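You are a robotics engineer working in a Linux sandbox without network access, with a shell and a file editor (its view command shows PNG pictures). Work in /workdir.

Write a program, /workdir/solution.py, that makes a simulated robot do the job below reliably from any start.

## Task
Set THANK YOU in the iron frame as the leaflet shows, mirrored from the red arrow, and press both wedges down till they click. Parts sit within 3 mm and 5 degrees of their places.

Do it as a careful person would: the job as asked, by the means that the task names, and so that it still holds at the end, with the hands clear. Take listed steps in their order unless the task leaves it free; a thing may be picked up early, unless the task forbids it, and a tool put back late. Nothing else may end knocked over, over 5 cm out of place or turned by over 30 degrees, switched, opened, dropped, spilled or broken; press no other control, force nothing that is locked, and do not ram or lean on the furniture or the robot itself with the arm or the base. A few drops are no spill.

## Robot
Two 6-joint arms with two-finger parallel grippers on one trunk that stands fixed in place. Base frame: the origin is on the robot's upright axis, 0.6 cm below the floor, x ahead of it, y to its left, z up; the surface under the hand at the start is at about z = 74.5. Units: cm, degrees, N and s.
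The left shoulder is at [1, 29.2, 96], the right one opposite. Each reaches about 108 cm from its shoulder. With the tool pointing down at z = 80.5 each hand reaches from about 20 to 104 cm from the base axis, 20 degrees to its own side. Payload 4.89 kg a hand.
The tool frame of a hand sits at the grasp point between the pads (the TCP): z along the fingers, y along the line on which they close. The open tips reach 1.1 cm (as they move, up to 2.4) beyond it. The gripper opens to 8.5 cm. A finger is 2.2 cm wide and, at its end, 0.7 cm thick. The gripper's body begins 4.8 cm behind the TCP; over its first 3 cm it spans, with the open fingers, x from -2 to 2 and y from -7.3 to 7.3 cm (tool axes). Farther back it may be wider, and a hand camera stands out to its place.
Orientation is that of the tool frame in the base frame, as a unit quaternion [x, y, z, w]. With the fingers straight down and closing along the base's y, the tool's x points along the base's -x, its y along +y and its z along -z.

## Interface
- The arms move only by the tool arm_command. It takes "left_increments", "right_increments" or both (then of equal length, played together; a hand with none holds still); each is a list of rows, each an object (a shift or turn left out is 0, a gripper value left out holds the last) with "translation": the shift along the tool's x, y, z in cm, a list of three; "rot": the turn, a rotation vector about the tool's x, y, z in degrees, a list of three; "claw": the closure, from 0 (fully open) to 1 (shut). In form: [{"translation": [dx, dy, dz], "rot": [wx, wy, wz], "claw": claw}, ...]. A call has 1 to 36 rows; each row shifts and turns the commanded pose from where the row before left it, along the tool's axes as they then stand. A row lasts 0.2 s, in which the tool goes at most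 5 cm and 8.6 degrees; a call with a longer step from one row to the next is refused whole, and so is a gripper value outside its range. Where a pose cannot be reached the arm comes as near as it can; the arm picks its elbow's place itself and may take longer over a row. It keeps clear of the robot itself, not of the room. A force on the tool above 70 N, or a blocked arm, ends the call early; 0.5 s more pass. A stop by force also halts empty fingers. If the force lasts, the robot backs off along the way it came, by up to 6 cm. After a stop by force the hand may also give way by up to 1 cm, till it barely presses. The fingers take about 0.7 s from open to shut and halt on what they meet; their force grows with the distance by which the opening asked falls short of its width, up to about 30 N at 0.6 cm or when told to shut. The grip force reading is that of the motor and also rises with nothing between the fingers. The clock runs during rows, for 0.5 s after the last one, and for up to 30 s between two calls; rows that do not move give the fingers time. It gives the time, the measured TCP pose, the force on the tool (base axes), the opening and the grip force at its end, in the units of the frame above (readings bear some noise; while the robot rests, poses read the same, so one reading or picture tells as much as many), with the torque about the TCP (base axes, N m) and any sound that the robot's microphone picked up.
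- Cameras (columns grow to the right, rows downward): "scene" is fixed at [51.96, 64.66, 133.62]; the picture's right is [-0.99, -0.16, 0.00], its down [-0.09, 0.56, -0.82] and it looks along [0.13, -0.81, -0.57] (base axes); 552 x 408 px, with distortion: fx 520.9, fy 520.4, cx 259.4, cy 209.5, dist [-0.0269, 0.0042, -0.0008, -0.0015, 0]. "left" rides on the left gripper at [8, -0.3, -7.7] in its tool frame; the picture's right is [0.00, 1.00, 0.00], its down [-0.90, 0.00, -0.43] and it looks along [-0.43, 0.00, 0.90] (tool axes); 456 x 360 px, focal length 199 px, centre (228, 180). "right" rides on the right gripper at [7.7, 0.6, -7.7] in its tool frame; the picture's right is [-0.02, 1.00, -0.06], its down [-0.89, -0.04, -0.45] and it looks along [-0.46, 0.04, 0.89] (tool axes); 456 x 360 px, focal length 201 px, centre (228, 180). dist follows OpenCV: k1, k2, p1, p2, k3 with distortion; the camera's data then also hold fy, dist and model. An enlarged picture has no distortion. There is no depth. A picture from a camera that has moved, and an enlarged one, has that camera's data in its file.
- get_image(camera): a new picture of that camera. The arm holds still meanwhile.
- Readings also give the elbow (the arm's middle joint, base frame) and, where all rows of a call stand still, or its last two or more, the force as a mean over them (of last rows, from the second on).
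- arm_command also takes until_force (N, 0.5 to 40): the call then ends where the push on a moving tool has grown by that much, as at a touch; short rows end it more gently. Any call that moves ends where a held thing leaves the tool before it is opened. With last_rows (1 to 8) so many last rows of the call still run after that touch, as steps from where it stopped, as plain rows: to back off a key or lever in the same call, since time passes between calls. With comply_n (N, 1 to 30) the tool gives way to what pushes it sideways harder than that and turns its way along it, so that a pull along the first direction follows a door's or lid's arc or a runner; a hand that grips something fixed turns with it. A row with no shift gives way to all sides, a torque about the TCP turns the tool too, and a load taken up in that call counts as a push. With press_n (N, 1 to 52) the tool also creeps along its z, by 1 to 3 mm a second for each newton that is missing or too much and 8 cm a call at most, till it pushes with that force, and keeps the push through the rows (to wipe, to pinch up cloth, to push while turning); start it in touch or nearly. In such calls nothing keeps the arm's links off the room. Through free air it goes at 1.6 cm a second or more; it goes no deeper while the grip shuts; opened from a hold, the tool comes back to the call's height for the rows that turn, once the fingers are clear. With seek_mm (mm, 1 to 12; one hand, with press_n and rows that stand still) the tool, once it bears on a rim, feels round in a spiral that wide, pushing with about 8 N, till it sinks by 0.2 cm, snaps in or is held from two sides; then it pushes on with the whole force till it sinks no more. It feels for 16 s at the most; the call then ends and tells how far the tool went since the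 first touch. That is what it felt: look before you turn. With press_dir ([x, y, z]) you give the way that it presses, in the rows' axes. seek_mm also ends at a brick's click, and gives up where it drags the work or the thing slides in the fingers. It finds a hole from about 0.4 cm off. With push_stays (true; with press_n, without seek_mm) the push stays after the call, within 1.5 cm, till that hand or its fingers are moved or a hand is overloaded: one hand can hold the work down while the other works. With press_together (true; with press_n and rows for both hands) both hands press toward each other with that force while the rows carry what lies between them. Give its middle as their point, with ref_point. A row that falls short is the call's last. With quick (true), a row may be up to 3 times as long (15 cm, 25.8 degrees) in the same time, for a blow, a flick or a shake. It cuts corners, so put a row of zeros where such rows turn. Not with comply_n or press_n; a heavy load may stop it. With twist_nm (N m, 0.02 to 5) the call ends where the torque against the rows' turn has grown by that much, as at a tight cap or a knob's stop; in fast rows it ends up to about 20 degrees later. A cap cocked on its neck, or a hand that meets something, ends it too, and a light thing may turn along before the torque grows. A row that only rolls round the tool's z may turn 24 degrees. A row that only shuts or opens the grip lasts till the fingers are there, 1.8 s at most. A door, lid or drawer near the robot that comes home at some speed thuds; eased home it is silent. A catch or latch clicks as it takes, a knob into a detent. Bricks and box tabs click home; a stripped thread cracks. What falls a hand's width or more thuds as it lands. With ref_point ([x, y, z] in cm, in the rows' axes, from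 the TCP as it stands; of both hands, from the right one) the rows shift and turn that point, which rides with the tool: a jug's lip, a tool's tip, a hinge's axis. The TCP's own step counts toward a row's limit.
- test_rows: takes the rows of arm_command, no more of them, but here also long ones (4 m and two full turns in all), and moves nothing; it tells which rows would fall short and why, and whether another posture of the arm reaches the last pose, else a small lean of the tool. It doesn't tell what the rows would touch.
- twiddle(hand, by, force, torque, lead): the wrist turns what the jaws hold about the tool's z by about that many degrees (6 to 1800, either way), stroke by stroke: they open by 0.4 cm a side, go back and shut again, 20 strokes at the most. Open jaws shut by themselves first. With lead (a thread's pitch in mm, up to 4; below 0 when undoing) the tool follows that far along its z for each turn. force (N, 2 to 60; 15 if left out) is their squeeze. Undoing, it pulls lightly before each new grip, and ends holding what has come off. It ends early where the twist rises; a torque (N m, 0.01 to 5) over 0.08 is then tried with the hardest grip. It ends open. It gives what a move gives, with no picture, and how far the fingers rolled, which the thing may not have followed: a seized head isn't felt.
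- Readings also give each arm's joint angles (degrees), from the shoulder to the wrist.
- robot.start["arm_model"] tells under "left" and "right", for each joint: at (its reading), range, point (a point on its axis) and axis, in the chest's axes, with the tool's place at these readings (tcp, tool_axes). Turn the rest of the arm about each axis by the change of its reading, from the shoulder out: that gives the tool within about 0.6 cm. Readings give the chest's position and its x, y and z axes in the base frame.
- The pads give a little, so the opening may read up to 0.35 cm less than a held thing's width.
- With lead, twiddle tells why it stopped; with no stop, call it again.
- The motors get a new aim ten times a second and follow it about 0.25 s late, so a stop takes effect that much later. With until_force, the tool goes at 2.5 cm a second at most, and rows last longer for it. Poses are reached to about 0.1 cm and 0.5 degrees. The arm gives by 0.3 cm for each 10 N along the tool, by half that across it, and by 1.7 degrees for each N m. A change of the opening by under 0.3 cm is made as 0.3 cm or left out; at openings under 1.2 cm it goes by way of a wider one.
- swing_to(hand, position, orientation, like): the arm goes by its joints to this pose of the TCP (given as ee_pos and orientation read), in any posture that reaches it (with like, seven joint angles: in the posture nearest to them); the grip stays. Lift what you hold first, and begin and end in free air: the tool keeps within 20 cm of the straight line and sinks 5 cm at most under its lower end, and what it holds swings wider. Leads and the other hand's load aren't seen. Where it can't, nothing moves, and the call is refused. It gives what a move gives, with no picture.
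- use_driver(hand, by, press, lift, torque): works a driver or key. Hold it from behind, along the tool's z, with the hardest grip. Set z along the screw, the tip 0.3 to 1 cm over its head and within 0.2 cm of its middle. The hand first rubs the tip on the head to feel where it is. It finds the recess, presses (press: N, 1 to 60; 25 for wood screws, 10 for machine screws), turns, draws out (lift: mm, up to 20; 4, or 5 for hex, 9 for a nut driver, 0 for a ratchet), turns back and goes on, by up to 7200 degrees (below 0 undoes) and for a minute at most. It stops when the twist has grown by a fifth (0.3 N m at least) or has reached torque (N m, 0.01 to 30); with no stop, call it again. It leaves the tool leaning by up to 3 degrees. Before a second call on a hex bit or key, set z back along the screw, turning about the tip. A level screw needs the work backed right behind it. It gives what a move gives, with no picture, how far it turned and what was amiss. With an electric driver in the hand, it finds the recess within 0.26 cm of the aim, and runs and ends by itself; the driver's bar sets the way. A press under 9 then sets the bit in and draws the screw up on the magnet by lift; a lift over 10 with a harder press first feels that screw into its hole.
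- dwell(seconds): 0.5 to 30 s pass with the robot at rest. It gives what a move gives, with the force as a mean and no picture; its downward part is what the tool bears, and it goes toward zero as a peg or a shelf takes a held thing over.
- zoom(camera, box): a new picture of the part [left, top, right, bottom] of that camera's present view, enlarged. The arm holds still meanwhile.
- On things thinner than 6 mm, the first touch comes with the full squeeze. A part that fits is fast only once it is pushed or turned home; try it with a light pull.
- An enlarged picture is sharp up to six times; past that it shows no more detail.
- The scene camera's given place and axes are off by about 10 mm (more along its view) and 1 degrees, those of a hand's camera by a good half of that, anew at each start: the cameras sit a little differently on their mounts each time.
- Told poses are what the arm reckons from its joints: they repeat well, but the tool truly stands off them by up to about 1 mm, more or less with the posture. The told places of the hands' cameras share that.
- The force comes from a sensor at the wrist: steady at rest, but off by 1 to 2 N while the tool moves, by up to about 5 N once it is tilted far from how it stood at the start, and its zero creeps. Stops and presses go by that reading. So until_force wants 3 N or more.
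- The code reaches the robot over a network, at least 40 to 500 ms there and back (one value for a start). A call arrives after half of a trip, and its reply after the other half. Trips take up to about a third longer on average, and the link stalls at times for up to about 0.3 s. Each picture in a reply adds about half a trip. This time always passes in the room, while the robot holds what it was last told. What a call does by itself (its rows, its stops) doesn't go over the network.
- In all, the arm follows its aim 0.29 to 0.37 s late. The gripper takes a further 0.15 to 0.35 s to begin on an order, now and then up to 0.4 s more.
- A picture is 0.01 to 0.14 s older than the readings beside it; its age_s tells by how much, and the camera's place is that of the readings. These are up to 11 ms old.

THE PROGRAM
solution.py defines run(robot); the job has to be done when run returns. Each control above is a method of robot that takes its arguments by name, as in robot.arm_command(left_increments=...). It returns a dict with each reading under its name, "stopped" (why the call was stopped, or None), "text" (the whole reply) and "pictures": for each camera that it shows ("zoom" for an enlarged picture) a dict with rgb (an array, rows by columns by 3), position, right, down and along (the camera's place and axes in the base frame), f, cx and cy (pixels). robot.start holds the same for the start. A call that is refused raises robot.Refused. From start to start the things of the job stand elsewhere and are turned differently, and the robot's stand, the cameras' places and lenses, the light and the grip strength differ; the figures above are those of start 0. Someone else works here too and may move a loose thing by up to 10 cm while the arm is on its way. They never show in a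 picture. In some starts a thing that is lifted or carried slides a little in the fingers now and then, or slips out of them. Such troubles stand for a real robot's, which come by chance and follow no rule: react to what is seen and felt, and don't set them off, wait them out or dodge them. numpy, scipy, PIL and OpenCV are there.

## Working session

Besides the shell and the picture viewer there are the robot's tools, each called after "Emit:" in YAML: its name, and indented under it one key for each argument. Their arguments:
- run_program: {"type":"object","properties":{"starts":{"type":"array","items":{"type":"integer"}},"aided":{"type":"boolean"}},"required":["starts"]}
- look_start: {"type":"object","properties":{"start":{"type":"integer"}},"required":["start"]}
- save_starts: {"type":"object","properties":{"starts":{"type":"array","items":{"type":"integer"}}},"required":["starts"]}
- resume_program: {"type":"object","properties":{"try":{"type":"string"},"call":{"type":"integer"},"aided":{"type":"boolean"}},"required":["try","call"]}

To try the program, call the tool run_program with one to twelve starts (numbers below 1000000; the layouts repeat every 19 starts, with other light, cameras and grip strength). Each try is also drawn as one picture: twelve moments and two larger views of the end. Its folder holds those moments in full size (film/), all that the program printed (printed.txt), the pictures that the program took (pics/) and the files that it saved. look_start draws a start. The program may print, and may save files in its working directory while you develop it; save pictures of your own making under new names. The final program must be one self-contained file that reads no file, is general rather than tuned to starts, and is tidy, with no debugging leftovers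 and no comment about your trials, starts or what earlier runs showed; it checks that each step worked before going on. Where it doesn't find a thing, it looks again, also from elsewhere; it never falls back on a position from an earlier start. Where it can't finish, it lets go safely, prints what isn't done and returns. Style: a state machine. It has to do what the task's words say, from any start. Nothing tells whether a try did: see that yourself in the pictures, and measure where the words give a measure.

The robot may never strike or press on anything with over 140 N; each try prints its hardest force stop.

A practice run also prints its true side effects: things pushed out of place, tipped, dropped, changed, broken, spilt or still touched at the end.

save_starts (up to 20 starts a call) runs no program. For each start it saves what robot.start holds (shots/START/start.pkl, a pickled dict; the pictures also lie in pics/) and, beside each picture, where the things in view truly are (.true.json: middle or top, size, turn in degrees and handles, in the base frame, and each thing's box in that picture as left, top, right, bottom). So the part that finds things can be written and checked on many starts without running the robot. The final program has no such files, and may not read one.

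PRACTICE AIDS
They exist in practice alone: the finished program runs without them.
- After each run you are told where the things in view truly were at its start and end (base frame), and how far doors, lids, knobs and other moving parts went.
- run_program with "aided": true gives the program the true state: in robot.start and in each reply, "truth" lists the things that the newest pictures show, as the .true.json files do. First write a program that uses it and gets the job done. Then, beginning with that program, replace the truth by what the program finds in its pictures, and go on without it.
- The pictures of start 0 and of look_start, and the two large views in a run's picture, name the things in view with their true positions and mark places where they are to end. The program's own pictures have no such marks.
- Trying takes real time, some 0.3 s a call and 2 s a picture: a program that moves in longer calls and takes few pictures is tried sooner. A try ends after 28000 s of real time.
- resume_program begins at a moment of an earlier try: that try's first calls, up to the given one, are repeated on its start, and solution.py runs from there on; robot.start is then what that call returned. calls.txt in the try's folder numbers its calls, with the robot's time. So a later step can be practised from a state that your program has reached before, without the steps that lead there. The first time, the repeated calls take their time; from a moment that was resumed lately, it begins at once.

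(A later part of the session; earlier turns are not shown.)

View /workdir/tmp/m.png

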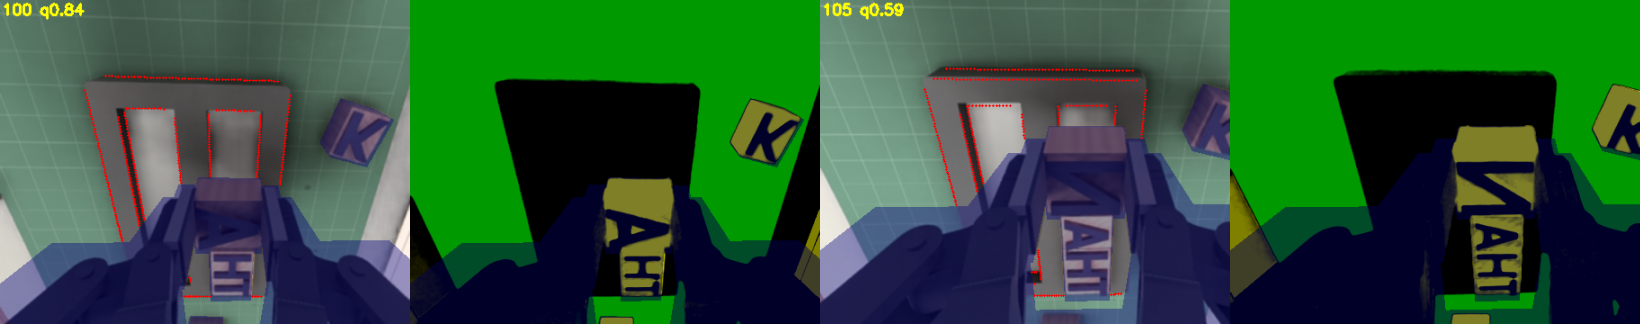

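```bash
cd /workdir && ls dev dev/src runs && cat build.sh && cat dev/src/1_geometry.py
```

```text
dev:
base0.py
cases.py
collect.py
debug.py
final.py
fing.py
fit0.py
fit1.py
fit2.py
lib.py
replay.py
settle.py
src
versions

dev/src:
1_geometry.py
2_vision.py
3_scene.py
4_arm.py
5_plan.py
6_job.py

runs:
002_start1
003_start4
005_start0
006_start0
007_start4
007_start5
008_start1
008_start12
008_start16
008_start21
008_start24
008_start3
008_start7
008_start9
009_start9
010_start7
010_start9
#!/bin/bash
cd /workdir
cat dev/src/[0-9]*.py > dev/final.py
if [ "$1" = final ]; then cp dev/final.py solution.py; else cat dev/final.py dev/debug.py > solution.py; fi
python3 -m py_compile solution.py && wc -l solution.py
"""Sets THANK YOU in the iron type frame and locks both rows with the brass wedges.

Models of the frame and of the parts are fitted to enlarged pictures of the hand cameras, a
planner picks grasps (and regrasps on the board where needed), and the state machine in `Job`
moves one part after the other, checking each step. Units: cm, degrees, N.
"""
import contextlib
import itertools
from collections import Counter, namedtuple
from functools import cached_property, lru_cache

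import cv2
import numpy as np
from scipy import ndimage
from scipy.optimize import least_squares, minimize
from scipy.spatial.transform import Rotation

# ------------------------------------------------------------------------------------------------
# Geometry. A pose is a 4 x 4 matrix.

UP = np.array([0.0, 0.0, 1.0])
CORNERS = np.array(list(itertools.product((-1.0, 1.0), repeat=3)))
SQUARE = np.array([[1.0, 1.0], [-1.0, 1.0], [-1.0, -1.0], [1.0, -1.0]])
inverse = np.linalg.inv


def length(vectors):
    return np.linalg.norm(vectors, axis=-1)


def unit(vectors):
    return vectors / np.maximum(length(vectors), 1e-9)[..., None]


def wrapped(angle):
    return (angle + 180.0) % 360.0 - 180.0


def bearing(vector):
    return np.degrees(np.arctan2(vector[1], vector[0]))


def shift(vector):
    pose = np.eye(4)
    pose[:3, 3] = vector
    return pose


def turn(x=0.0, y=0.0, z=0.0):
    """The turn by the rotation vector (x, y, z)."""
    pose = np.eye(4)
    pose[:3, :3] = cv2.Rodrigues(np.radians([x, y, z]))[0]
    return pose


def turn_vector(pose):
    return Rotation.from_matrix(pose[:3, :3]).as_rotvec(degrees=True)


def placed(pose, position):
    """The orientation of `pose` at another position."""
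    return shift(position - pose[:3, 3]) @ pose


def carry(pose, points):
    return np.asarray(points, float) @ pose[:3, :3].T + pose[:3, 3]


def tilt(pose):
    return np.degrees(np.arccos(np.clip(pose[2, 2], -1.0, 1.0)))


def at_height(points, z):
    return np.column_stack([points, np.full(len(points), z)])


class Box(namedtuple("Box", "pose half")):
    def corners(self):
        return carry(self.pose, CORNERS * self.half)

    def distance(self, points):
        """Signed distance from the box's surface, negative inside."""
        beyond = np.moveaxis(np.abs((points - self.pose[:3, 3]) @ self.pose[:3, :3]) - self.half, -1, 0).copy()
        return np.sqrt((np.maximum(beyond, 0.0) ** 2).sum(axis=0)) + np.minimum(beyond.max(axis=0), 0.0)

    def plan_distance(self, points):
        """The same as seen from above: the box counts as endless along its most upright axis."""
        endless = np.where(np.arange(3) == np.abs(self.pose[2, :3]).argmax(), 1e3, self.half)
        return Box(self.pose, endless).distance(points)


# ------------------------------------------------------------------------------------------------
# The kit at scale 1; its true scale is measured. In the axes of the frame and of each part,
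# x points to the arrow's end of a row and y to the head of the letters.

FRAME_HALF = np.array([9.75, 6.1])
FRAME_HEIGHT = 1.55
CHANNEL_HALF = np.array([8.155, 1.75])
CHANNEL_DEPTH = 1.0
ROW_Y = (2.75, -2.75)
ARROW = (9.0, 2.75, 0.0)
ROWS = (("T", "H", "A", "N", "K"), ("Y", "O", "U", "sprig"))
SPARES = ("E", "L")
WEDGE = "wedge"
SYMMETRIC = ("H", "N", "O", WEDGE)  # the same after half a turn
WIDTHS = {"T": 2.3, "H": 2.9, "A": 3.1, "N": 3.3, "K": 2.7, "Y": 2.5, "O": 3.5, "U": 2.8,
          "sprig": 5.53, "E": 2.45, "L": 2.1, WEDGE: 1.8}
PLAY = 0.03
BEVEL = 0.02
INK_Z = 1.33


def mirrored(half, flip=(-1, 1)):
    return half + [(x * flip[0], y * flip[1]) for x, y in reversed(half)]


def half_turned(half):
    return half + [(-x, -y) for x, y in half]


LEAF = [(-87, 11), (-116, 27), (-137, 62), (-151, 135), (-89, 116), (-54, 94), (-37, 62), (-30, 11)]
STALK = [(-258, 0), (-209, 30), (-173, 42), (-135, 33), (-100, 11)]
STALK += [(x + 120 * pair, y) for pair in range(3) for x, y in LEAF] + [(257, 11)]
GLYPHS = {  # outlines of the mirrored faces, in tenths of a millimetre
    "T": [mirrored([(97, 150), (97, 92), (29, 92), (29, -150)])],
    "H": [mirrored([(69, 29), (69, 150), (127, 150), (127, -150), (69, -150), (69, -29)])],
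    "A": [mirrored([(30, 150), (137, -150), (75, -150), (56, -96)]), [(0, 64), (35, -38), (-35, -38)]],
    "N": [half_turned([(147, 150), (80, 150), (-89, -66), (-89, 150), (-147, 150)])],
    "K": [[(117, 150), (59, 150), (59, 36), (-45, 150), (-121, 150), (-13, 29), (-121, -150),
           (-55, -150), (28, -15), (59, -49), (59, -150), (117, -150)]],
    "Y": [mirrored([(0, 54), (50, 150), (107, 150), (107, 135), (29, -17), (29, -150)])],
    "O": [half_turned(mirrored([(157, 54), (150, 91), (128, 123), (98, 143), (62, 150)])),
          half_turned(mirrored([(99, 54), (89, 81), (65, 92)]))],
    "U": [mirrored([(30, -91), (53, -79), (64, -55), (64, 150), (122, 150), (122, -54), (114, -91),
                    (93, -123), (62, -143), (26, -150)])],
    "sprig": [mirrored(STALK, (1, -1))],
    "E": [mirrored([(-84, 29), (47, 29), (47, 92), (-105, 92), (-105, 150), (105, 150)], (1, -1))],
    "L": [[(87, 150), (29, 150), (29, -92), (-87, -92), (-87, -150), (87, -150)]],
    WEDGE: [],
}
WEDGE_PROFILE = [(-0.52, -1.0), (0.52, -1.0), (0.89, -0.25), (0.89, 1.09), (-0.89, 1.09), (-0.89, -0.25)]

YELLOW, GREEN, LIGHT, PLAIN = range(4)  # what rises across an edge; PLAIN: any change of colour
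WOOD, INK = 1, 2

Edges = namedtuple("Edges", "points tangents faces")
Shape = namedtuple("Shape", "body glyph edges half")


def sample_edges(segments, spacing, margin):
    """Points along (start, end, normals of the two adjoining faces) segments."""
    points, tangents, faces = [], [], []
    for start, end, normals in segments:
        span = length(end - start) - 2 * margin
        count = int(span / spacing + 0.7)
        direction = unit(end - start)
        for index in range(count):
            points.append(start + direction * (margin + span * (index + 0.5) / count))
            tangents.append(direction)
            faces.append(normals)
    return Edges(np.array(points), np.array(tangents), np.array(faces, float))


def sides(ring):
    return zip(ring, np.roll(ring, -1, axis=0))


@lru_cache(maxsize=None)
def part_shape(kind):
    """A part is a prism along y with its foot at z = -1, and a raised glyph on top."""
    if kind == WEDGE:
        profile, half = np.array(WEDGE_PROFILE), np.array([WIDTHS[kind] / 2, 1.68, 1.05])
    else:
        half = np.array([WIDTHS[kind] / 2, 1.7, 1.165])
        profile = SQUARE * (half[0] - BEVEL, 1.0 - BEVEL)
    ring = np.insert(profile, 1, 0.0, axis=1)
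    end = np.array([0.0, half[1] - BEVEL, 0.0])
    normals = [unit(np.cross(end, b - a)) for a, b in sides(ring)]
    segments = []
    for index, (a, b) in enumerate(sides(ring)):
        segments += [(a + side, b + side, (normals[index], unit(side))) for side in (end, -end)]
        segments.append((a - end, a + end, (normals[index], normals[index - 1])))
    glyph = [at_height(np.array(outline) / 100.0, INK_Z) for outline in GLYPHS[kind]]
    segments += [(a, b, (UP, -UP)) for outline in glyph for a, b in sides(outline)]
    return Shape(np.vstack([ring + end, ring - end]), glyph, sample_edges(segments, 0.13, 0.1), half)


@lru_cache(maxsize=None)
def frame_edges():
    """Upper and lower edges of the frame's walls; the first face of each is its wall."""
    segments = []
    for ring, outward, depth in ([(SQUARE * FRAME_HALF, 1, FRAME_HEIGHT)]
                                 + [(SQUARE * CHANNEL_HALF + (0, y), -1, CHANNEL_DEPTH) for y in ROW_Y]):
        for z in (0.0, -depth):
            segments += [(a, b, (outward * unit(np.cross(b - a, UP)), UP))
                         for a, b in sides(at_height(ring, z))]
    return sample_edges(segments, 0.2, 0.5)


class Thing:
    """A model at a pose, with a scale and the share of its edges that its last fit found."""

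    def __init__(self, kind, pose, scale, quality=0.0):
        self.kind, self.pose, self.scale, self.quality = kind, pose, scale, quality

    @property
    def position(self):
        return self.pose[:3, 3]

    def moved(self, pose, scale=None):
        return type(self)(self.kind, pose, scale or self.scale, self.quality)

    def world(self, points):
        return carry(self.pose, np.asarray(points) * self.scale)

    def seen_edges(self, edges, view):
        """Edge points, their pixels, their normals there, and how squarely their faces are seen."""
        rotation = self.pose[:3, :3]
        points = self.world(edges.points)
        pixels = view.project(points)
        along = unit(view.project(points + 0.01 * edges.tangents @ rotation.T) - pixels)
        facing = np.einsum("nfi,ni->nf", edges.faces, unit(view.position - points) @ rotation)
        return points, pixels, along[:, ::-1] * (-1, 1), facing


def fill(image, polygons, value):
    cv2.fillPoly(image, [np.round(polygon * 16).astype(np.int32) for polygon in polygons], value, shift=4)


def hull(pixels):
    return cv2.convexHull(pixels.astype(np.float32))[:, 0]


class Part(Thing):
    """A letter block, the sprig block or a wedge."""

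    @property
    def shape(self):
        return part_shape(self.kind)

    def box(self):
        half = self.shape.half
        return Box(self.pose @ shift(UP * (half[2] - 1.0) * self.scale), half * self.scale)

    def twins(self):
        """The poses in which the part looks the same."""
        return [self.pose @ turn(z=z) for z in ((0, 180) if self.kind in SYMMETRIC else (0,))]

    def slope(self):
        """The turn by which the part is off lying level on one of its faces."""
        axis = self.pose[:3, np.abs(self.pose[2, :3]).argmax()]
        sine = np.cross(UP, axis * np.sign(axis[2]))
        return unit(sine) * np.degrees(np.arcsin(length(sine)))

    def angle_to(self, pose):
        return min(length(turn_vector(inverse(twin) @ pose)) for twin in self.twins())

    def paint(self, view, relief=True):
        """A picture of WOOD and INK labels as the view would show the part."""
        labels = np.zeros(view.seen.shape, np.uint8)
        fill(labels, [hull(view.project(self.world(self.shape.body)))], WOOD)
        faces = [view.project(self.world(outline)) for outline in self.shape.glyph]
        if relief:
            for outline, face in zip(self.shape.glyph, faces):
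                foot = view.project(self.world(at_height(outline[:, :2], 1.0)))
                for wall in np.stack([face, np.roll(face, 1, 0), np.roll(foot, 1, 0), foot], axis=1):
                    fill(labels, [wall], WOOD)
        if faces and (view.position - self.world(UP * INK_Z)) @ self.pose[:3, 2] > 0:
            fill(labels, faces, INK)
        return labels

    def outline(self, view):
        """Visible edge points, their normals in the picture and what rises along these."""
        points, pixels, normals, facing = self.seen_edges(self.shape.edges, view)
        labels = self.paint(view)
        step = normals * max(2.0, 0.06 * view.density(self.position))
        ahead, behind = (view.pick(labels, pixels + side) == WOOD for side in (step, -step))
        faces = self.shape.edges.faces
        crease = ahead & behind & (facing.min(axis=1) > 0.15) & ((faces[:, 0] * faces[:, 1]).sum(axis=1) < 0.7)
        keep = ((ahead != behind) & (facing.max(axis=1) > 0)) | crease
        normals = np.where(ahead[:, None], normals, -normals)
        return points[keep], normals[keep], np.where(crease, PLAIN, YELLOW)[keep]


class Frame(Thing):
    """The iron frame; its origin is the middle of its top face."""

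    def box(self):
        return Box(self.pose @ shift(-UP * FRAME_HEIGHT / 2 * self.scale),
                   np.append(FRAME_HALF, FRAME_HEIGHT / 2) * self.scale)

    def paint(self, view):
        """A picture that is 1 on the frame's iron and 2 on the floors of its channels."""
        labels, floors, mouths = np.zeros((3,) + view.seen.shape, np.uint8)
        fill(labels, [hull(view.project(self.box().corners()))], 1)
        for image, z in ((floors, -CHANNEL_DEPTH), (mouths, 0.0)):
            fill(image, [view.project(self.world(at_height(SQUARE * CHANNEL_HALF + (0, y), z)))
                         for y in ROW_Y], 1)
        return labels + floors * mouths

    def outline(self, view):
        edges = frame_edges()
        points, pixels, normals, facing = self.seen_edges(edges, view)
        wall = facing[:, 0]
        outward = view.project(self.world(edges.points + 0.01 * edges.faces[:, 0])) - pixels
        normals = normals * np.sign((normals * outward).sum(axis=1))[:, None]
        top = edges.points[:, 2] == 0
        outer = (np.abs(edges.points[:, :2]) > FRAME_HALF - 0.01).any(axis=1)
        border = np.where(top, wall < -0.02, wall > 0.02)
        keep = border | (top & (wall > 0.25))
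        rises = np.where(border, np.where(outer, GREEN, LIGHT), PLAIN)
        return points[keep], normals[keep], rises[keep]

    def seat(self, slot):
        """The part as it is to sit in the frame."""
        return Part(slot.kind, self.pose @ shift(np.array([slot.x, slot.y, 0.0]) * self.scale), self.scale)


Slot = namedtuple("Slot", "kind x y")


def leaflet_slots():
    """The places in the leaflet's order: each row from the arrow's end, then the wedges."""
    blocks, wedges = [], []
    for kinds, y in zip(ROWS, ROW_Y):
        edge = CHANNEL_HALF[0]
        for kind in kinds + (WEDGE,):
            (wedges if kind == WEDGE else blocks).append(Slot(kind, edge - PLAY - WIDTHS[kind] / 2, y))
            edge -= PLAY + WIDTHS[kind]
    return blocks + wedges


SLOTS = leaflet_slots()
```

```bash
cd /workdir && cat dev/src/2_vision.py
```

```text
# ------------------------------------------------------------------------------------------------
# Vision

FINE = 0.0  # a search for edges within two pixels only


class View:
    """A picture with its pinhole camera; `seen` is false where something known hides the scene."""

    def __init__(self, rgb, pose, f, centre, white, seen=None):
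        self.rgb, self.pose, self.f, self.centre, self.white = rgb, pose, f, np.array(centre), white
        self.position, self.axes = pose[:3, 3], pose[:3, :3]
        self.seen = np.ones(rgb.shape[:2], np.uint8) if seen is None else seen

    def project(self, points):
        local = (points - self.position) @ self.axes
        return self.f * local[..., :2] / np.maximum(local[..., 2:], 0.5) + self.centre

    def density(self, points):
        """Pixels to the centimetre at these points."""
        return self.f / np.maximum((points - self.position) @ self.axes[:, 2], 0.5)

    def at_level(self, pixels, z):
        """Where the rays through these pixels reach the height z."""
        rays = at_height((np.atleast_2d(pixels) - self.centre) / self.f, 1.0) @ self.axes.T
        return self.position + rays * (z - self.position[2]) / rays[:, 2:]

    def without(self, bodies):
        """The view less what the convex hulls of these sets of points cover."""
        seen = self.seen.copy()
        for points in bodies:
            fill(seen, [hull(self.project(points))], 0)
        return View(self.rgb, self.pose, self.f, self.centre, self.white, seen)

    def facing(self, plane, half, density):
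        """The view resampled to look squarely at a rectangle about the origin of the pose `plane`."""
        pose = placed(plane @ turn(x=180), self.position)
        local = carry(inverse(pose), plane[:3, 3])
        size = np.round(2 * density * np.asarray(half)).astype(int)
        f, centre = density * local[2], (size - 1) / 2 - density * local[:2]
        own, new = (np.array([[k, 0, c[0]], [0, k, c[1]], [0, 0, 1]]) for k, c in
                    ((self.f, self.centre), (f, centre)))
        warp = own @ self.axes.T @ pose[:3, :3] @ inverse(new)
        blurred = cv2.GaussianBlur(self.rgb, (0, 0), max(0.3, 0.3 * self.density(plane[:3, 3]) / density))
        rgb, seen = (cv2.warpPerspective(image, warp, tuple(size), flags=cv2.INTER_LINEAR | cv2.WARP_INVERSE_MAP)
                     for image in (blurred, self.seen))
        return View(rgb, pose, f, centre, self.white, seen)

    @staticmethod
    def pick(image, pixels, interpolation=cv2.INTER_NEAREST):
        grid = pixels.reshape(len(pixels), -1, 2).astype(np.float32)
        return cv2.remap(image, grid, None, interpolation).reshape(pixels.shape[:-1] + image.shape[2:])

    @cached_property
    def layers(self):
        """Per pixel: how much it looks like wood or brass, how much like the board, its log lightness."""
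        red, green, blue = cv2.split(np.log(self.rgb / self.white.astype(np.float32) + 6.0))
        yellow = np.clip((np.minimum(green - blue, 0.7 * (red - blue)) - 0.08) / 0.2, 0, 1)
        glare = np.clip((green - max(green.max(), np.log(200.0)) + 0.14) / 0.07, 0, 1).astype(np.float32)
        yellow = np.maximum(yellow, 0.5 * glare)
        board = np.clip((green - red - 0.05) / 0.12, 0, 1) * (1 - yellow)
        return cv2.merge([yellow, board, (red + green + blue) / 3])

    def find_edges(self, points, normals, rises, reach):
        """How far along the normals (cm) the picture's edges lie, and which of them were found."""
        density = self.density(points)
        span = np.ceil(max(2.0, reach * np.median(density)))
        stride = max(0.5, span / 16)
        steps = np.arange(-span - 2 * stride, span + 2.1 * stride, stride)
        lines = self.project(points)[:, None] + normals[:, None] * steps[:, None]
        rows = np.arange(len(points))
        if reach == FINE:
            profile = self.pick(self.rgb, lines, cv2.INTER_LINEAR)
            contrast = length(profile[:, 4:] - profile[:, :-4]) / 9.0
        else:
            profile = self.pick(self.layers, lines, cv2.INTER_LINEAR)[rows, :, np.minimum(rises, LIGHT)]
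            contrast = (profile[:, 4:] - profile[:, :-4]) / 0.1
        seen = self.pick(self.seen, lines)
        contrast = contrast * seen[:, 4:] * seen[:, :-4]
        steps = steps[2:-2]
        best = np.clip((contrast * (1 - 0.4 * np.abs(steps) / span)).argmax(axis=1), 1, len(steps) - 2)
        before, peak, after = (contrast[rows, best + side] for side in (-1, 0, 1))
        between = 0.5 * (before - after) / np.minimum(before - 2 * peak + after, -1e-6)
        found = (peak > 1.0) & (np.abs(between) < 2.0) & ((rises != PLAIN) | (reach == FINE))
        return (steps[best] + stride * between) / density, found

    def visible_outline(self, thing):
        points, normals, rises = thing.outline(self)
        if len(points) == 0:
            return points, normals, rises
        across = self.project(points)[:, None] + normals[:, None] * np.array([[-3.0], [3.0]])
        keep = self.pick(self.seen, across).all(axis=1)
        return points[keep], normals[keep], rises[keep]


# How far a fit may move a model: x, y, z (cm), turns about them (radians), log scale.
ANY_POSE = np.array([1.0, 1.0, 1.0, 0.4, 0.4, 0.4, 1e-6])
LEVEL_POSE = np.array([2.0, 2.0, 3.0, 0.02, 0.02, 0.2, 1e-6])
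RESTING_POSE = np.array([1.0, 1.0, 0.1, 1e-6, 1e-6, 0.3, 1e-6])
HELD_POSE = np.array([1.0, 0.1, 1.0, 0.002, 0.4, 0.02, 1e-6])  # in the tool's axes
NEARBY_POSE = np.array([0.1, 0.1, 0.05, 0.002, 0.002, 0.02, 1e-6])
ANY_SIZE = np.array([0.0, 0.0, 0.0, 0.0, 0.0, 0.0, 0.1])
FAR_REACHES = (0.6, 0.45, 0.3, 0.2, 0.1, FINE, FINE)
NEAR_REACHES = (0.2, 0.1, FINE, FINE)


def fit(thing, views, reaches, freedom, axes=np.eye(3)):
    """Pulls the model's outline onto the edges in the views, looking as far as each reach in turn."""
    total = np.zeros(7)
    for reach in reaches:
        slopes, misses, tolerances, expected = [], [], [], 0
        for view in views:
            points, normals, rises = view.visible_outline(thing)
            if len(points) == 0:
                continue
            expected += len(points)
            miss, found = view.find_edges(points, normals, rises, reach)
            points, normals = points[found], normals[found]
            rays = (view.project(points) - view.centre) / view.f
            push = np.column_stack([normals, -(normals * rays).sum(axis=1)]) @ view.axes.T
            arms = points - thing.position
            slopes.append(np.column_stack([push @ axes, np.cross(arms, push) @ axes, (arms * push).sum(axis=1)]))
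            misses.append(miss[found])
            tolerances.append(np.maximum(0.03, 1.2 / view.density(points)))
        if sum(map(len, misses)) < 25:
            return type(thing)(thing.kind, thing.pose, thing.scale)
        slopes, misses, tolerances = np.vstack(slopes), np.concatenate(misses), np.concatenate(tolerances)
        noise = np.maximum(reach, tolerances)
        step = np.zeros(7)
        for softness in (1.0, 0.5, 0.3, 0.3):
            weights = 1 / (1 + ((misses - slopes @ step) / (softness * noise)) ** 2) / (2 * noise) ** 2
            step = np.linalg.solve(slopes.T @ (slopes * weights[:, None]) + np.diag(freedom ** -2),
                                   slopes.T @ (misses * weights) - total / freedom ** 2)
        total += step
        pose = placed(turn(*np.degrees(axes @ step[3:6])) @ thing.pose, thing.position + axes @ step[:3])
        thing = thing.moved(pose, thing.scale * np.exp(step[6]))
        thing.quality = np.count_nonzero(np.abs(misses - slopes @ step) < tolerances) / expected
    return thing


def match_frame(view, centre, reach, yaws, scales):
    """The likeliest frame within `reach` of `centre`: iron with light channels, and green around it."""
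    density, size = 3.0, 15.0
    flat = view.facing(shift(centre), np.add(reach, (size, size)), density)
    small = view.facing(shift(centre), (size, size), density)
    board = np.where(flat.seen, flat.layers[..., GREEN], 0.4).astype(np.float32)
    light = flat.layers[..., LIGHT].copy()

    def contrast(image, high, low):
        return cv2.matchTemplate(image, (high / high.sum() - low / low.sum()).astype(np.float32), cv2.TM_CCORR)

    best = None
    for yaw, scale in itertools.product(yaws, scales):
        frame = Frame("frame", shift(centre) @ turn(z=yaw), scale)
        labels = frame.paint(small)
        around = ndimage.binary_dilation(labels, iterations=4) & (labels == 0)
        scores = (contrast(board, around, labels == 1)
                  + 0.3 * np.tanh(contrast(light, labels == 2, labels == 1)))
        _, score, _, (column, row) = cv2.minMaxLoc(scores)
        if best is None or score > best.quality:
            offset = np.array([column - (scores.shape[1] - 1) / 2, (scores.shape[0] - 1) / 2 - row, 0]) / density
            best = Frame("frame", shift(offset) @ frame.pose, scale, score)
    return best


def fit_frame_afresh(view, guess, scales=(1.0,)):
    """Fits the frame where its place is known to a few centimetres only."""
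    yaws = bearing(guess.pose[:3, 0]) + np.array([-4.0, 0.0, 4.0])
    frame = match_frame(view, guess.position, 4.0, yaws, guess.scale * np.array(scales))
    return fit(frame, [view], (0.8,) + FAR_REACHES, LEVEL_POSE)


def turned_to_arrow(view, frame):
    """The frame, turned so that its model's arrow lies on the red one; None if there is none."""
    options = [frame, frame.moved(frame.pose @ turn(z=180))]
    patch = ARROW + at_height(SQUARE * 0.12, 0.0)
    colours = [view.pick(view.rgb, view.project(option.world(patch))).mean(axis=0) + 6.0 for option in options]
    redness = [np.log(red / green) for red, green, _ in colours]
    return options[int(np.argmax(redness))] if abs(redness[0] - redness[1]) > 0.12 else None


def iron_colour(view, frame):
    """The colour cast that the grey frame has in this view."""
    grey = ndimage.binary_erosion(frame.paint(view) * view.seen, iterations=3) & (view.rgb.max(axis=2) < 240)
    colour = view.rgb[grey].mean(axis=0)
    return colour / colour.mean()


def solve_hand_eye(sightings, scale_known):
    """The camera's offset and the frame that explain the fits of one frame from several places."""
    marks = at_height(np.vstack([SQUARE * FRAME_HALF, SQUARE * FRAME_HALF / 2]), 0.0)
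    first = sightings[0][1]

    def unpack(x):
        pose = shift(first.position + x[6:9]) @ turn(z=bearing(first.pose[:3, 0]) + x[9])
        return shift(x[:3]) @ turn(*x[3:6]), first.moved(pose, first.scale + x[10])

    def misses(x):
        offset, frame = unpack(x)
        points = frame.world(marks)
        return np.array([(view.project(carry(view.pose @ inverse(view.pose @ offset), points))
                          - view.project(seen.world(marks))) / view.density(seen.position)
                         for view, seen in sightings])

    restraint = np.array([0.02] * 6 + [0.0] * 4 + [100.0 * scale_known])
    solution = least_squares(lambda x: np.append(misses(x), restraint * x), np.zeros(11), loss="soft_l1", f_scale=0.02)
    return (*unpack(solution.x), length(misses(solution.x)).mean(axis=1))
```

```bash
cd /workdir && cat dev/src/3_scene.py dev/src/4_arm.py
```

```text
# ------------------------------------------------------------------------------------------------
# Finding the board, the leaflet and the parts

BOARD_THICKNESS = 0.78
LEAFLET_LEAN = 30.0
EDGE_SLOPE, LEAST_SLOPE = 20.0, 6.0  # of a part that lies across the board's edge
UPRIGHT = (np.eye(4),)
SIDEWAYS = (turn(y=90), turn(y=-90), turn(x=90), turn(x=-90))
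UPSIDE_DOWN = (turn(x=180),)
GOOD_MATCH, FAIR_MATCH, CLEAR_LEAD = 0.12, 0.22, 0.025  # in terms of `mismatch`


def mosaic(views, plane, half, density):
    """The mean of the views' layers on a rectangle, and a view that looks squarely at it."""
    flats = [view.facing(plane, half, density) for view in views]
    seen = np.array([flat.seen for flat in flats])
    layers = (np.array([flat.layers for flat in flats]) * seen[..., None]).sum(axis=0)
    flats[0].seen = seen.max(axis=0)
    return layers / np.maximum(seen.sum(axis=0, dtype=np.float32), 1)[..., None], flats[0]


def find_board(views, frame):
    """The green rectangle that the frame lies on."""
    plane = frame.pose @ shift(-UP * FRAME_HEIGHT * frame.scale)
    layers, flat = mosaic(views, plane, (60.0, 35.0), 4.0)
    iron = ndimage.binary_dilation(frame.paint(flat), iterations=8)
    patches, _ = ndimage.label(ndimage.binary_opening((layers[..., GREEN] > 0.5) | iron, iterations=4))
    pixels = np.argwhere((patches == np.median(patches[iron])) & ~iron)[:, ::-1]
    if len(pixels) < np.count_nonzero(iron):
        return None
    points = flat.at_level(pixels, plane[2, 3])
    _, _, yaw = cv2.minAreaRect(points[:, :2].astype(np.float32))
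    axes = turn(z=bearing(plane[:3, 0]) + (yaw - bearing(plane[:3, 0]) + 45.0) % 90.0 - 45.0)
    low, high = np.percentile(carry(inverse(axes), points), (0.1, 99.9), axis=0)
    low, high = low - (0.15, 0.15, BOARD_THICKNESS), high + (0.15, 0.15, 0.0)
    return Box(axes @ shift((low + high) / 2), (high - low) / 2)


def find_leaflet(views, board):
    """The card that leans behind the board: the plane on which two views agree about its print."""
    half, density = (40.0, 15.0), 2.0

    def card(distance, yaw, lean):
        return (board.pose @ shift([0.0, board.half[1] + distance, -board.half[2]]) @ turn(z=yaw)
                @ turn(x=90.0 - lean) @ shift([0.0, half[1], 0.0]))

    def shared_print(place):
        flats = [view.facing(card(*place), half, density) for view in views]
        both = cv2.erode(flats[0].seen * flats[1].seen, np.ones((5, 5)))
        first, second = (ndimage.gaussian_laplace(flat.layers[..., LIGHT], 1.2) * both for flat in flats)
        return first * second / (1e-6 + np.sqrt((first ** 2).sum() * (second ** 2).sum()))

    place = max(itertools.product(range(-6, 20), range(-24, 25, 3), [LEAFLET_LEAN]),
                key=lambda place: shared_print(place).sum())
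    place = minimize(lambda place: -shared_print(place).sum(), place, method="Nelder-Mead",
                     options={"initial_simplex": place + np.eye(4, 3), "xatol": 0.05}).x
    shares = np.cumsum(shared_print(place).sum(axis=0))
    if shares[-1] < 0.6:
        return None
    left, right = (np.argmax(shares > share * shares[-1]) / density - half[0] for share in (0.03, 0.97))
    return Box(card(*place) @ shift([(left + right) / 2, 0.0, -4.0]),
               np.array([(right - left) / 2 + 3.0, half[1] + 0.5, 4.0]))


def grounds(board, frame, point):
    """The planes that a part near this point may rest on: table, board, frame, or a slope between them."""
    planes = []
    for box in (frame.box(), board):
        local = carry(inverse(box.pose), point)
        beyond = np.abs(local[:2]) - box.half[:2]
        middle = box.pose @ shift([local[0], local[1], 0.0])
        slopes = [np.eye(3)[axis] * np.sign(local[axis]) for axis in range(2) if -1.0 < beyond[axis] and beyond.max() < 3.0]
        if beyond.max() < 0.8:
            planes.append(middle @ shift(UP * box.half[2]))
            if box is not board:
                planes.append(middle @ shift(UP * (box.half[2] - CHANNEL_DEPTH * frame.scale)))
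                middle = middle @ shift(UP * 0.4)
                slopes = np.vstack([np.eye(3)[:2], -np.eye(3)[:2]])
        planes += [middle @ turn(*np.cross(UP, outward) * EDGE_SLOPE) for outward in slopes]
        if beyond.max() < -0.8:
            return planes
    return planes + [middle @ shift(-UP * board.half[2])]


def resting(kind, scale, face):
    """The pose of a part that rests on the plane z = 0, turned by `face`."""
    return shift(-UP * Part(kind, face, scale).box().corners()[:, 2].min()) @ face


def resting_guesses(kinds, faces, planes, scale):
    for kind, face, plane in itertools.product(kinds, faces, planes):
        pose = resting(kind, scale, face)
        for yaw in range(0, 180 if kind in SYMMETRIC else 360, 15):
            yield Part(kind, plane @ turn(z=yaw) @ pose, scale)


def match_parts(views, point, guesses):
    """Each guess slid to where it matches the views best; the best ones first."""
    density, size, reach = 6.0, 4.0, 2.0
    pairs, matches = [], []
    for view in views:
        flat = view.facing(shift(point), (size + reach,) * 2, density)
        yellow, green = flat.layers[..., YELLOW], flat.layers[..., GREEN]
        plain = 1 - yellow - green
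        evidence = cv2.merge([yellow - 1.3 * green - plain, 0.45 * plain - 0.6 * yellow - 1.1 * green])
        pairs.append((evidence * flat.seen[..., None], view.facing(shift(point), (size,) * 2, density)))
    for guess in guesses:
        scores = 0.0
        for evidence, small in pairs:
            stencil = np.float32(guess.paint(small, relief=False)[..., None] == (WOOD, INK))
            scores += cv2.matchTemplate(evidence, stencil, cv2.TM_CCORR)
        _, score, _, (column, row) = cv2.minMaxLoc(scores)
        offset = [column / density - reach, reach - row / density, 0.0]
        matches.append((score, guess.moved(shift(offset) @ guess.pose)))
    return [part for _, part in sorted(matches, key=lambda match: -match[0])]


def isolated(view, part, others):
    """The view without the other parts, save where this one hides them."""
    distance = length(part.position - view.position)
    nearer = [length(other.position - view.position) < distance for other in others]
    bodies = [other.box().corners() for other in others]
    alone = view.without(bodies)
    alone.seen |= view.without(itertools.compress(bodies, nearer)).seen & (part.paint(view) > 0)
    return alone


def mismatch(part, view):
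    """How badly the part explains the view: the share of wrong pixels, and some for edges not found."""
    part = fit(part, [view], NEAR_REACHES, NEARBY_POSE)
    labels = part.paint(view)
    shown = np.count_nonzero(labels * view.seen)
    if shown <= 0.3 * np.count_nonzero(labels):
        return 1.0
    rim = cv2.dilate(labels, np.ones((2 * int(0.25 * view.density(part.position)) + 1,) * 2)) > 0
    yellow, green = view.layers[..., YELLOW], view.layers[..., GREEN]
    wrong = np.choose(labels, [np.maximum(2 * yellow - 1, 0) * rim, np.maximum(1 - 2 * yellow, green),
                               np.maximum(yellow, green)])
    return (wrong * view.seen).sum() / shown + 0.15 * (1 - part.quality)


def distinct(parts, angle):
    """Those of the parts that differ from all before them in kind or by more than this angle."""
    kept = []
    for part in parts:
        if all(part.kind != other.kind or part.angle_to(other.pose) > angle for other in kept):
            kept.append(part)
            yield part


def fit_resting(part, views, reaches):
    """Fits a part that lies somewhere; one that is about level is taken to be quite level."""
    size = ANY_SIZE * (part.kind in SPARES)
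    if length(part.slope()) > LEAST_SLOPE:
        part = fit(part, views, reaches, ANY_POSE + size)
    if length(part.slope()) <= LEAST_SLOPE:
        part = fit(part.moved(placed(turn(*-part.slope()) @ part.pose, part.position)), views, reaches, RESTING_POSE + size)
    return part


def recognise(views, point, guesses, others):
    """The guess that fits the views best, its mismatch, and its lead over the next different one."""
    rated = {}
    for guess in itertools.islice(distinct(match_parts(views, point, guesses), 19.0), 14):
        part = fit_resting(guess, [isolated(view, guess, others) for view in views], FAR_REACHES[:-2])
        rated[part] = np.mean([mismatch(part, isolated(view, part, others)) for view in views])
    best, rival, *_ = *distinct(sorted(rated, key=rated.get), 35.0), None
    return best, rated[best], rated.get(rival, 1.0) - rated[best]


class Spots:
    """A map of what looks like parts within a rectangle."""
    DENSITY = 4.0
    LEAST = 0.25

    def __init__(self, views, area, board, frame):
        self.area = area
        layers, self.flat = mosaic(views, area.pose, area.half[:2] + 6.0, self.DENSITY)
        rows, columns = np.indices(self.flat.seen.shape)
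        self.points = self.flat.at_level(np.column_stack([columns.ravel(), rows.ravel()]), area.pose[2, 3])
        self.points = self.points.reshape(*rows.shape, 3)
        open_board = (board.plan_distance(self.points) < -2.0) & (frame.box().plan_distance(self.points) > 2.0)
        yellow = ndimage.grey_closing(np.maximum(2 * layers[..., YELLOW] - 1, 0), size=7)
        self.cover = ndimage.white_tophat(np.where(open_board, 1 - layers[..., GREEN], yellow) * self.flat.seen, size=40)

    def strength(self):
        return ndimage.gaussian_filter(self.cover, 0.8 * self.DENSITY)

    def lacks(self, part):
        """Whether the map shows that nothing is where this part was."""
        near = (length((self.points - part.position)[..., :2]) < 0.6) & (self.flat.seen > 0)
        return self.area.plan_distance(part.position) < 0 and near.any() and self.strength()[near].max() < self.LEAST

    def tick_off(self, box):
        self.cover[box.plan_distance(self.points) < 0.7] = 0.0

    def plainest(self):
        """The middle of the plainest spot that is not yet ticked off, or None."""
        strength = self.strength() * (self.area.plan_distance(self.points) < 0)
        if strength.max() < self.LEAST:
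            return None
        peak = self.points.reshape(-1, 3)[strength.argmax()]
        weights = self.cover * (length(self.points - peak) < 2.5)
        return np.average(self.points.reshape(-1, 3), axis=0, weights=weights.ravel())
# ------------------------------------------------------------------------------------------------
# The arms

FULL_GAP = 8.5
HAND_DOWN = turn(y=180)


class Setback(Exception):
    """A step did not work; the state machine gets the hand clear and tries again."""


def hand_pose(position, yaw, pitch=0.0):
    """Fingers down, camera looking toward `yaw`; a positive pitch makes it look more steeply."""
    return shift(position) @ turn(z=yaw) @ HAND_DOWN @ turn(y=pitch)


def tip_reach(gap):
    """How far the fingertips reach beyond the TCP at this opening."""
    return np.interp(gap, (0.0, 1.7, 3.4, 4.25, 5.4, 6.45, 7.5, 8.5), (2.38, 2.39, 2.28, 2.18, 1.99, 1.76, 1.45, 1.07))


def finger_bodies(gap):
    """Convex sets of points, in the tool's axes, that cover the pads, the fingers and the palm."""
    tip, inner = tip_reach(gap), gap / 2

    def section(half_width, near, far, z):
        return [(x, y, z) for x in (-half_width, half_width) for y in (near, far)]

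    finger = [section(1.15, inner + 0.02, inner + 0.8, tip) + section(1.15, inner + 0.02, inner + 0.8, tip - 3.8),
              section(0.85, inner + 0.5, inner + 1.4, tip - 0.6) + section(1.0, inner + 0.5, inner + 1.9, tip - 3.8),
              section(1.7, inner, inner + 3.9, tip - 4.2) + section(2.1, 0.7, inner + 4.5, -5.5)]
    bodies = [np.array(points) * (1, side, 1) for points in finger for side in (1, -1)]
    return bodies + [np.array(section(2.1, -4.0, 4.0, -4.8) + section(2.1, -4.0, 4.0, -7.0))]


class Arm:
    """One arm with its gripper and its camera."""

    def __init__(self, robot, side):
        self.robot, self.side = robot, side
        self.read(robot.start)
        self.aim, self.claw = self.tool, 0.0
        picture = robot.start["pictures"][side]
        self.lens = picture["f"], np.array([picture["cx"], picture["cy"]]), np.array(picture["rgb"].shape[1::-1])
        self.mount = inverse(self.tool) @ self.told_pose(picture)
        self.offset = np.eye(4)
        self.white = np.ones(3)
        model = robot.start["arm_model"][side]
        points, axis = np.array(model["point"]), np.array(model["axis"][1])
        self.base = points[0] + robot.start["chest position"]
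        links = np.diff(points[[1, 3, 4]], axis=0)
        self.upper_arm, self.forearm = length(links - np.outer(links @ axis, axis))
        self.side_step = (points[6] - points[0]) @ axis
        self.wrist_link = abs((points[6] - points[4]) @ model["axis"][5])
        self.hand_length = abs((model["tcp"] - points[4]) @ model["axis"][6])
        aside = self.base + carry(turn(z=30.0 * np.sign(self.base[1])), [38.0, 0.0, 12.0])
        self.rest = hand_pose(aside, self.heading(aside))

    def read(self, reply):
        self.tool = shift(reply[self.side + "_ee_pos"])
        self.tool[:3, :3] = Rotation.from_quat(reply[self.side + "_orientation"]).as_matrix()
        self.gap = reply[self.side + "_finger_gap"]
        self.force = np.array(reply[self.side + "_wrist_force"])

    @property
    def position(self):
        return self.tool[:3, 3]

    def heading(self, point):
        """The direction in which the arm stretches when its wrist is over this point."""
        away = (np.asarray(point) - self.base)[..., :2]
        sideways = np.arcsin(np.clip(self.side_step / length(away), -1.0, 1.0))
        return bearing(away.T) - np.degrees(sideways)

    def posture(self, tools):
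        """For an array of tool poses: the stretch left over (below 0: out of reach), and both wrist joints."""
        along = tools[:, :3, 2]
        wrist = tools[:, :3, 3] - self.hand_length * along
        heading = np.radians(self.heading(wrist))
        across = np.column_stack([-np.sin(heading), np.cos(heading), np.zeros(len(tools))])
        link = unit(np.cross(along, across))
        joint = wrist - self.wrist_link * link - self.side_step * across
        stretch = length(joint - self.base)
        possible = ((-(tools[:, :3, 0] * link).sum(axis=1) > np.cos(np.radians(165)))
                    & (np.abs((along * across).sum(axis=1)) < 0.95)
                    & (length((wrist - self.base)[:, :2]) > 27.0))
        return np.where(possible, self.upper_arm + self.forearm - 0.5 - stretch, -1.0), wrist, joint

    def path(self, start, goal, step):
        """Poses along a straight line, gentle at both ends, turning the way that the wrist allows."""
        def split(pose):
            axis = np.cross(-UP, pose[:3, 2])
            lean = unit(axis) * np.degrees(np.arctan2(length(axis), -pose[2, 2]))
            heading = self.heading(pose[:3, 3])
            yaw = heading + wrapped(bearing((turn(*-lean) @ pose @ HAND_DOWN)[:3, 0]) - heading)
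            return np.concatenate([pose[:3, 3], lean, [yaw]])

        first = split(start)
        change = split(goal) - first
        steps = max(length(change[:3]) / step, (length(change[3:6]) + abs(change[6])) / 8.3)
        shares = np.ones(max(1, int(np.ceil(steps))))
        if steps > 1:
            shares = np.concatenate([[0.5], shares[1:], [0.5]])
        states = first + np.outer(np.cumsum(shares) / shares.sum(), change)
        return [shift(state[:3]) @ turn(*state[3:6]) @ turn(z=state[6]) @ HAND_DOWN for state in states]

    def command(self, poses, claw=None, **options):
        """One call that leads the commanded pose through `poses`."""
        rows = []
        for before, after in zip([self.aim] + poses, poses):
            change = inverse(before) @ after
            rows.append({"translation": change[:3, 3].round(4).tolist(), "rot": turn_vector(change).round(4).tolist()})
        if claw is not None:
            rows[0]["claw"] = self.claw = claw
        try:
            reply = self.robot.arm_command(**{self.side + "_increments": rows}, **options)
        except self.robot.Refused as refusal:
            raise Setback(f"a move was refused: {refusal}")
        self.read(reply)
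        if not reply["stopped"]:
            self.aim = poses[-1]
        elif "row's line" in reply["stopped"]:
            way = unit(poses[-1][:3, 3] - self.aim[:3, 3])
            self.aim = shift(way * (way @ (self.position - self.aim[:3, 3]))) @ self.aim
        else:
            self.aim = self.tool
        return reply

    def move(self, *goals, step=4.5, gap=None):
        """Goes through free air by way of the goals, and makes sure that it arrived."""
        claw = None if gap is None else float(np.clip(1 - gap / FULL_GAP, 0.0, 1.0))
        for _ in range(3):
            poses = [self.aim]
            for goal in goals:
                poses += self.path(poses[-1], goal, step)
            poses = poses[1:] + [goals[-1]]
            for first in range(0, len(poses), 36):
                stopped = self.command(poses[first:first + 36], claw)["stopped"]
                if stopped:
                    raise Setback(stopped)
            error = inverse(self.tool) @ goals[-1]
            if length(error[:3, 3]) < 0.3 and length(turn_vector(error)) < 1.2:
                return
            self.aim, goals = self.tool, goals[-1:]
        raise Setback(f"the {self.side} hand does not get to its pose")

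    def settle(self, goal):
        """Trims the commanded pose until the measured one is at the goal, above all across the pads."""
        for _ in range(5):
            miss, error = goal[:3, 3] - self.position, goal @ inverse(self.tool)
            if abs(miss @ goal[:3, 1]) < 0.015 and length(miss) < 0.1 and length(turn_vector(error)) < 0.25:
                return
            self.command([placed(error @ self.aim, self.aim[:3, 3] + miss)] * 2)

    def feel(self, way, force, step=0.15):
        """Shifts the hand by `way` until it touches something; tells whether it did."""
        count = int(np.clip(np.ceil(length(way) / step), 1, 36))
        poses = [shift(way * (index + 1) / count) @ self.aim for index in range(count)]
        return bool(self.command(poses, until_force=force)["stopped"])

    def open_to(self, gap):
        self.command([self.aim], claw=float(np.clip(1 - gap / FULL_GAP, 0.0, 1.0)))

    @staticmethod
    def told_pose(picture):
        pose = shift(picture["position"])
        axes = np.column_stack([picture["right"], picture["down"], picture["along"]])
        pose[:3, :3] = Rotation.from_matrix(axes).as_matrix()
        return pose

    def within_reach(self, tool):
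        """The pose, shifted toward or away from the shoulder as far as the arm needs."""
        inward = np.append(unit((self.base - tool[:3, 3])[:2]), 0.0)
        tools = np.array([shift(inward * way) @ tool for way in sorted(range(-25, 40), key=abs)])
        return tools[np.argmax(self.posture(tools)[0] > 1.0)]

    def vantage(self, target, distance, yaw, pitch):
        """A tool pose from which the camera sees the target, clear of the fingers."""
        tool = hand_pose(np.zeros(3), yaw, pitch)
        return self.within_reach(placed(tool, target - carry(tool @ self.mount, unit(np.array([0, -0.12, 1])) * distance)))

    def look(self, box):
        """An enlarged picture of the part of the camera's view that holds the box."""
        f, centre, size = self.lens
        local = carry(inverse(self.tool @ self.mount @ self.offset), box.corners())
        pixels = f * local[:, :2] / np.maximum(local[:, 2:], 1.0) + centre
        low = np.clip(np.floor(pixels.min(axis=0)), 0, size - 24)
        high = np.clip(np.ceil(pixels.max(axis=0)), low + 24, size)
        try:
            picture = self.robot.zoom(camera=self.side, box=[int(v) for v in (*low, *high)])["pictures"]["zoom"]
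        except self.robot.Refused as refusal:
            raise Setback(f"a picture was refused: {refusal}")
        told = self.told_pose(picture)
        self.tool = told @ inverse(self.mount)
        rgb = cv2.GaussianBlur(picture["rgb"].astype(np.float32), (0, 0), 0.8)
        view = View(rgb, told @ self.offset, picture["f"], (picture["cx"] - 0.5, picture["cy"] - 0.5), self.white)
        return view.without(carry(self.tool, body) for body in finger_bodies(self.gap))
```

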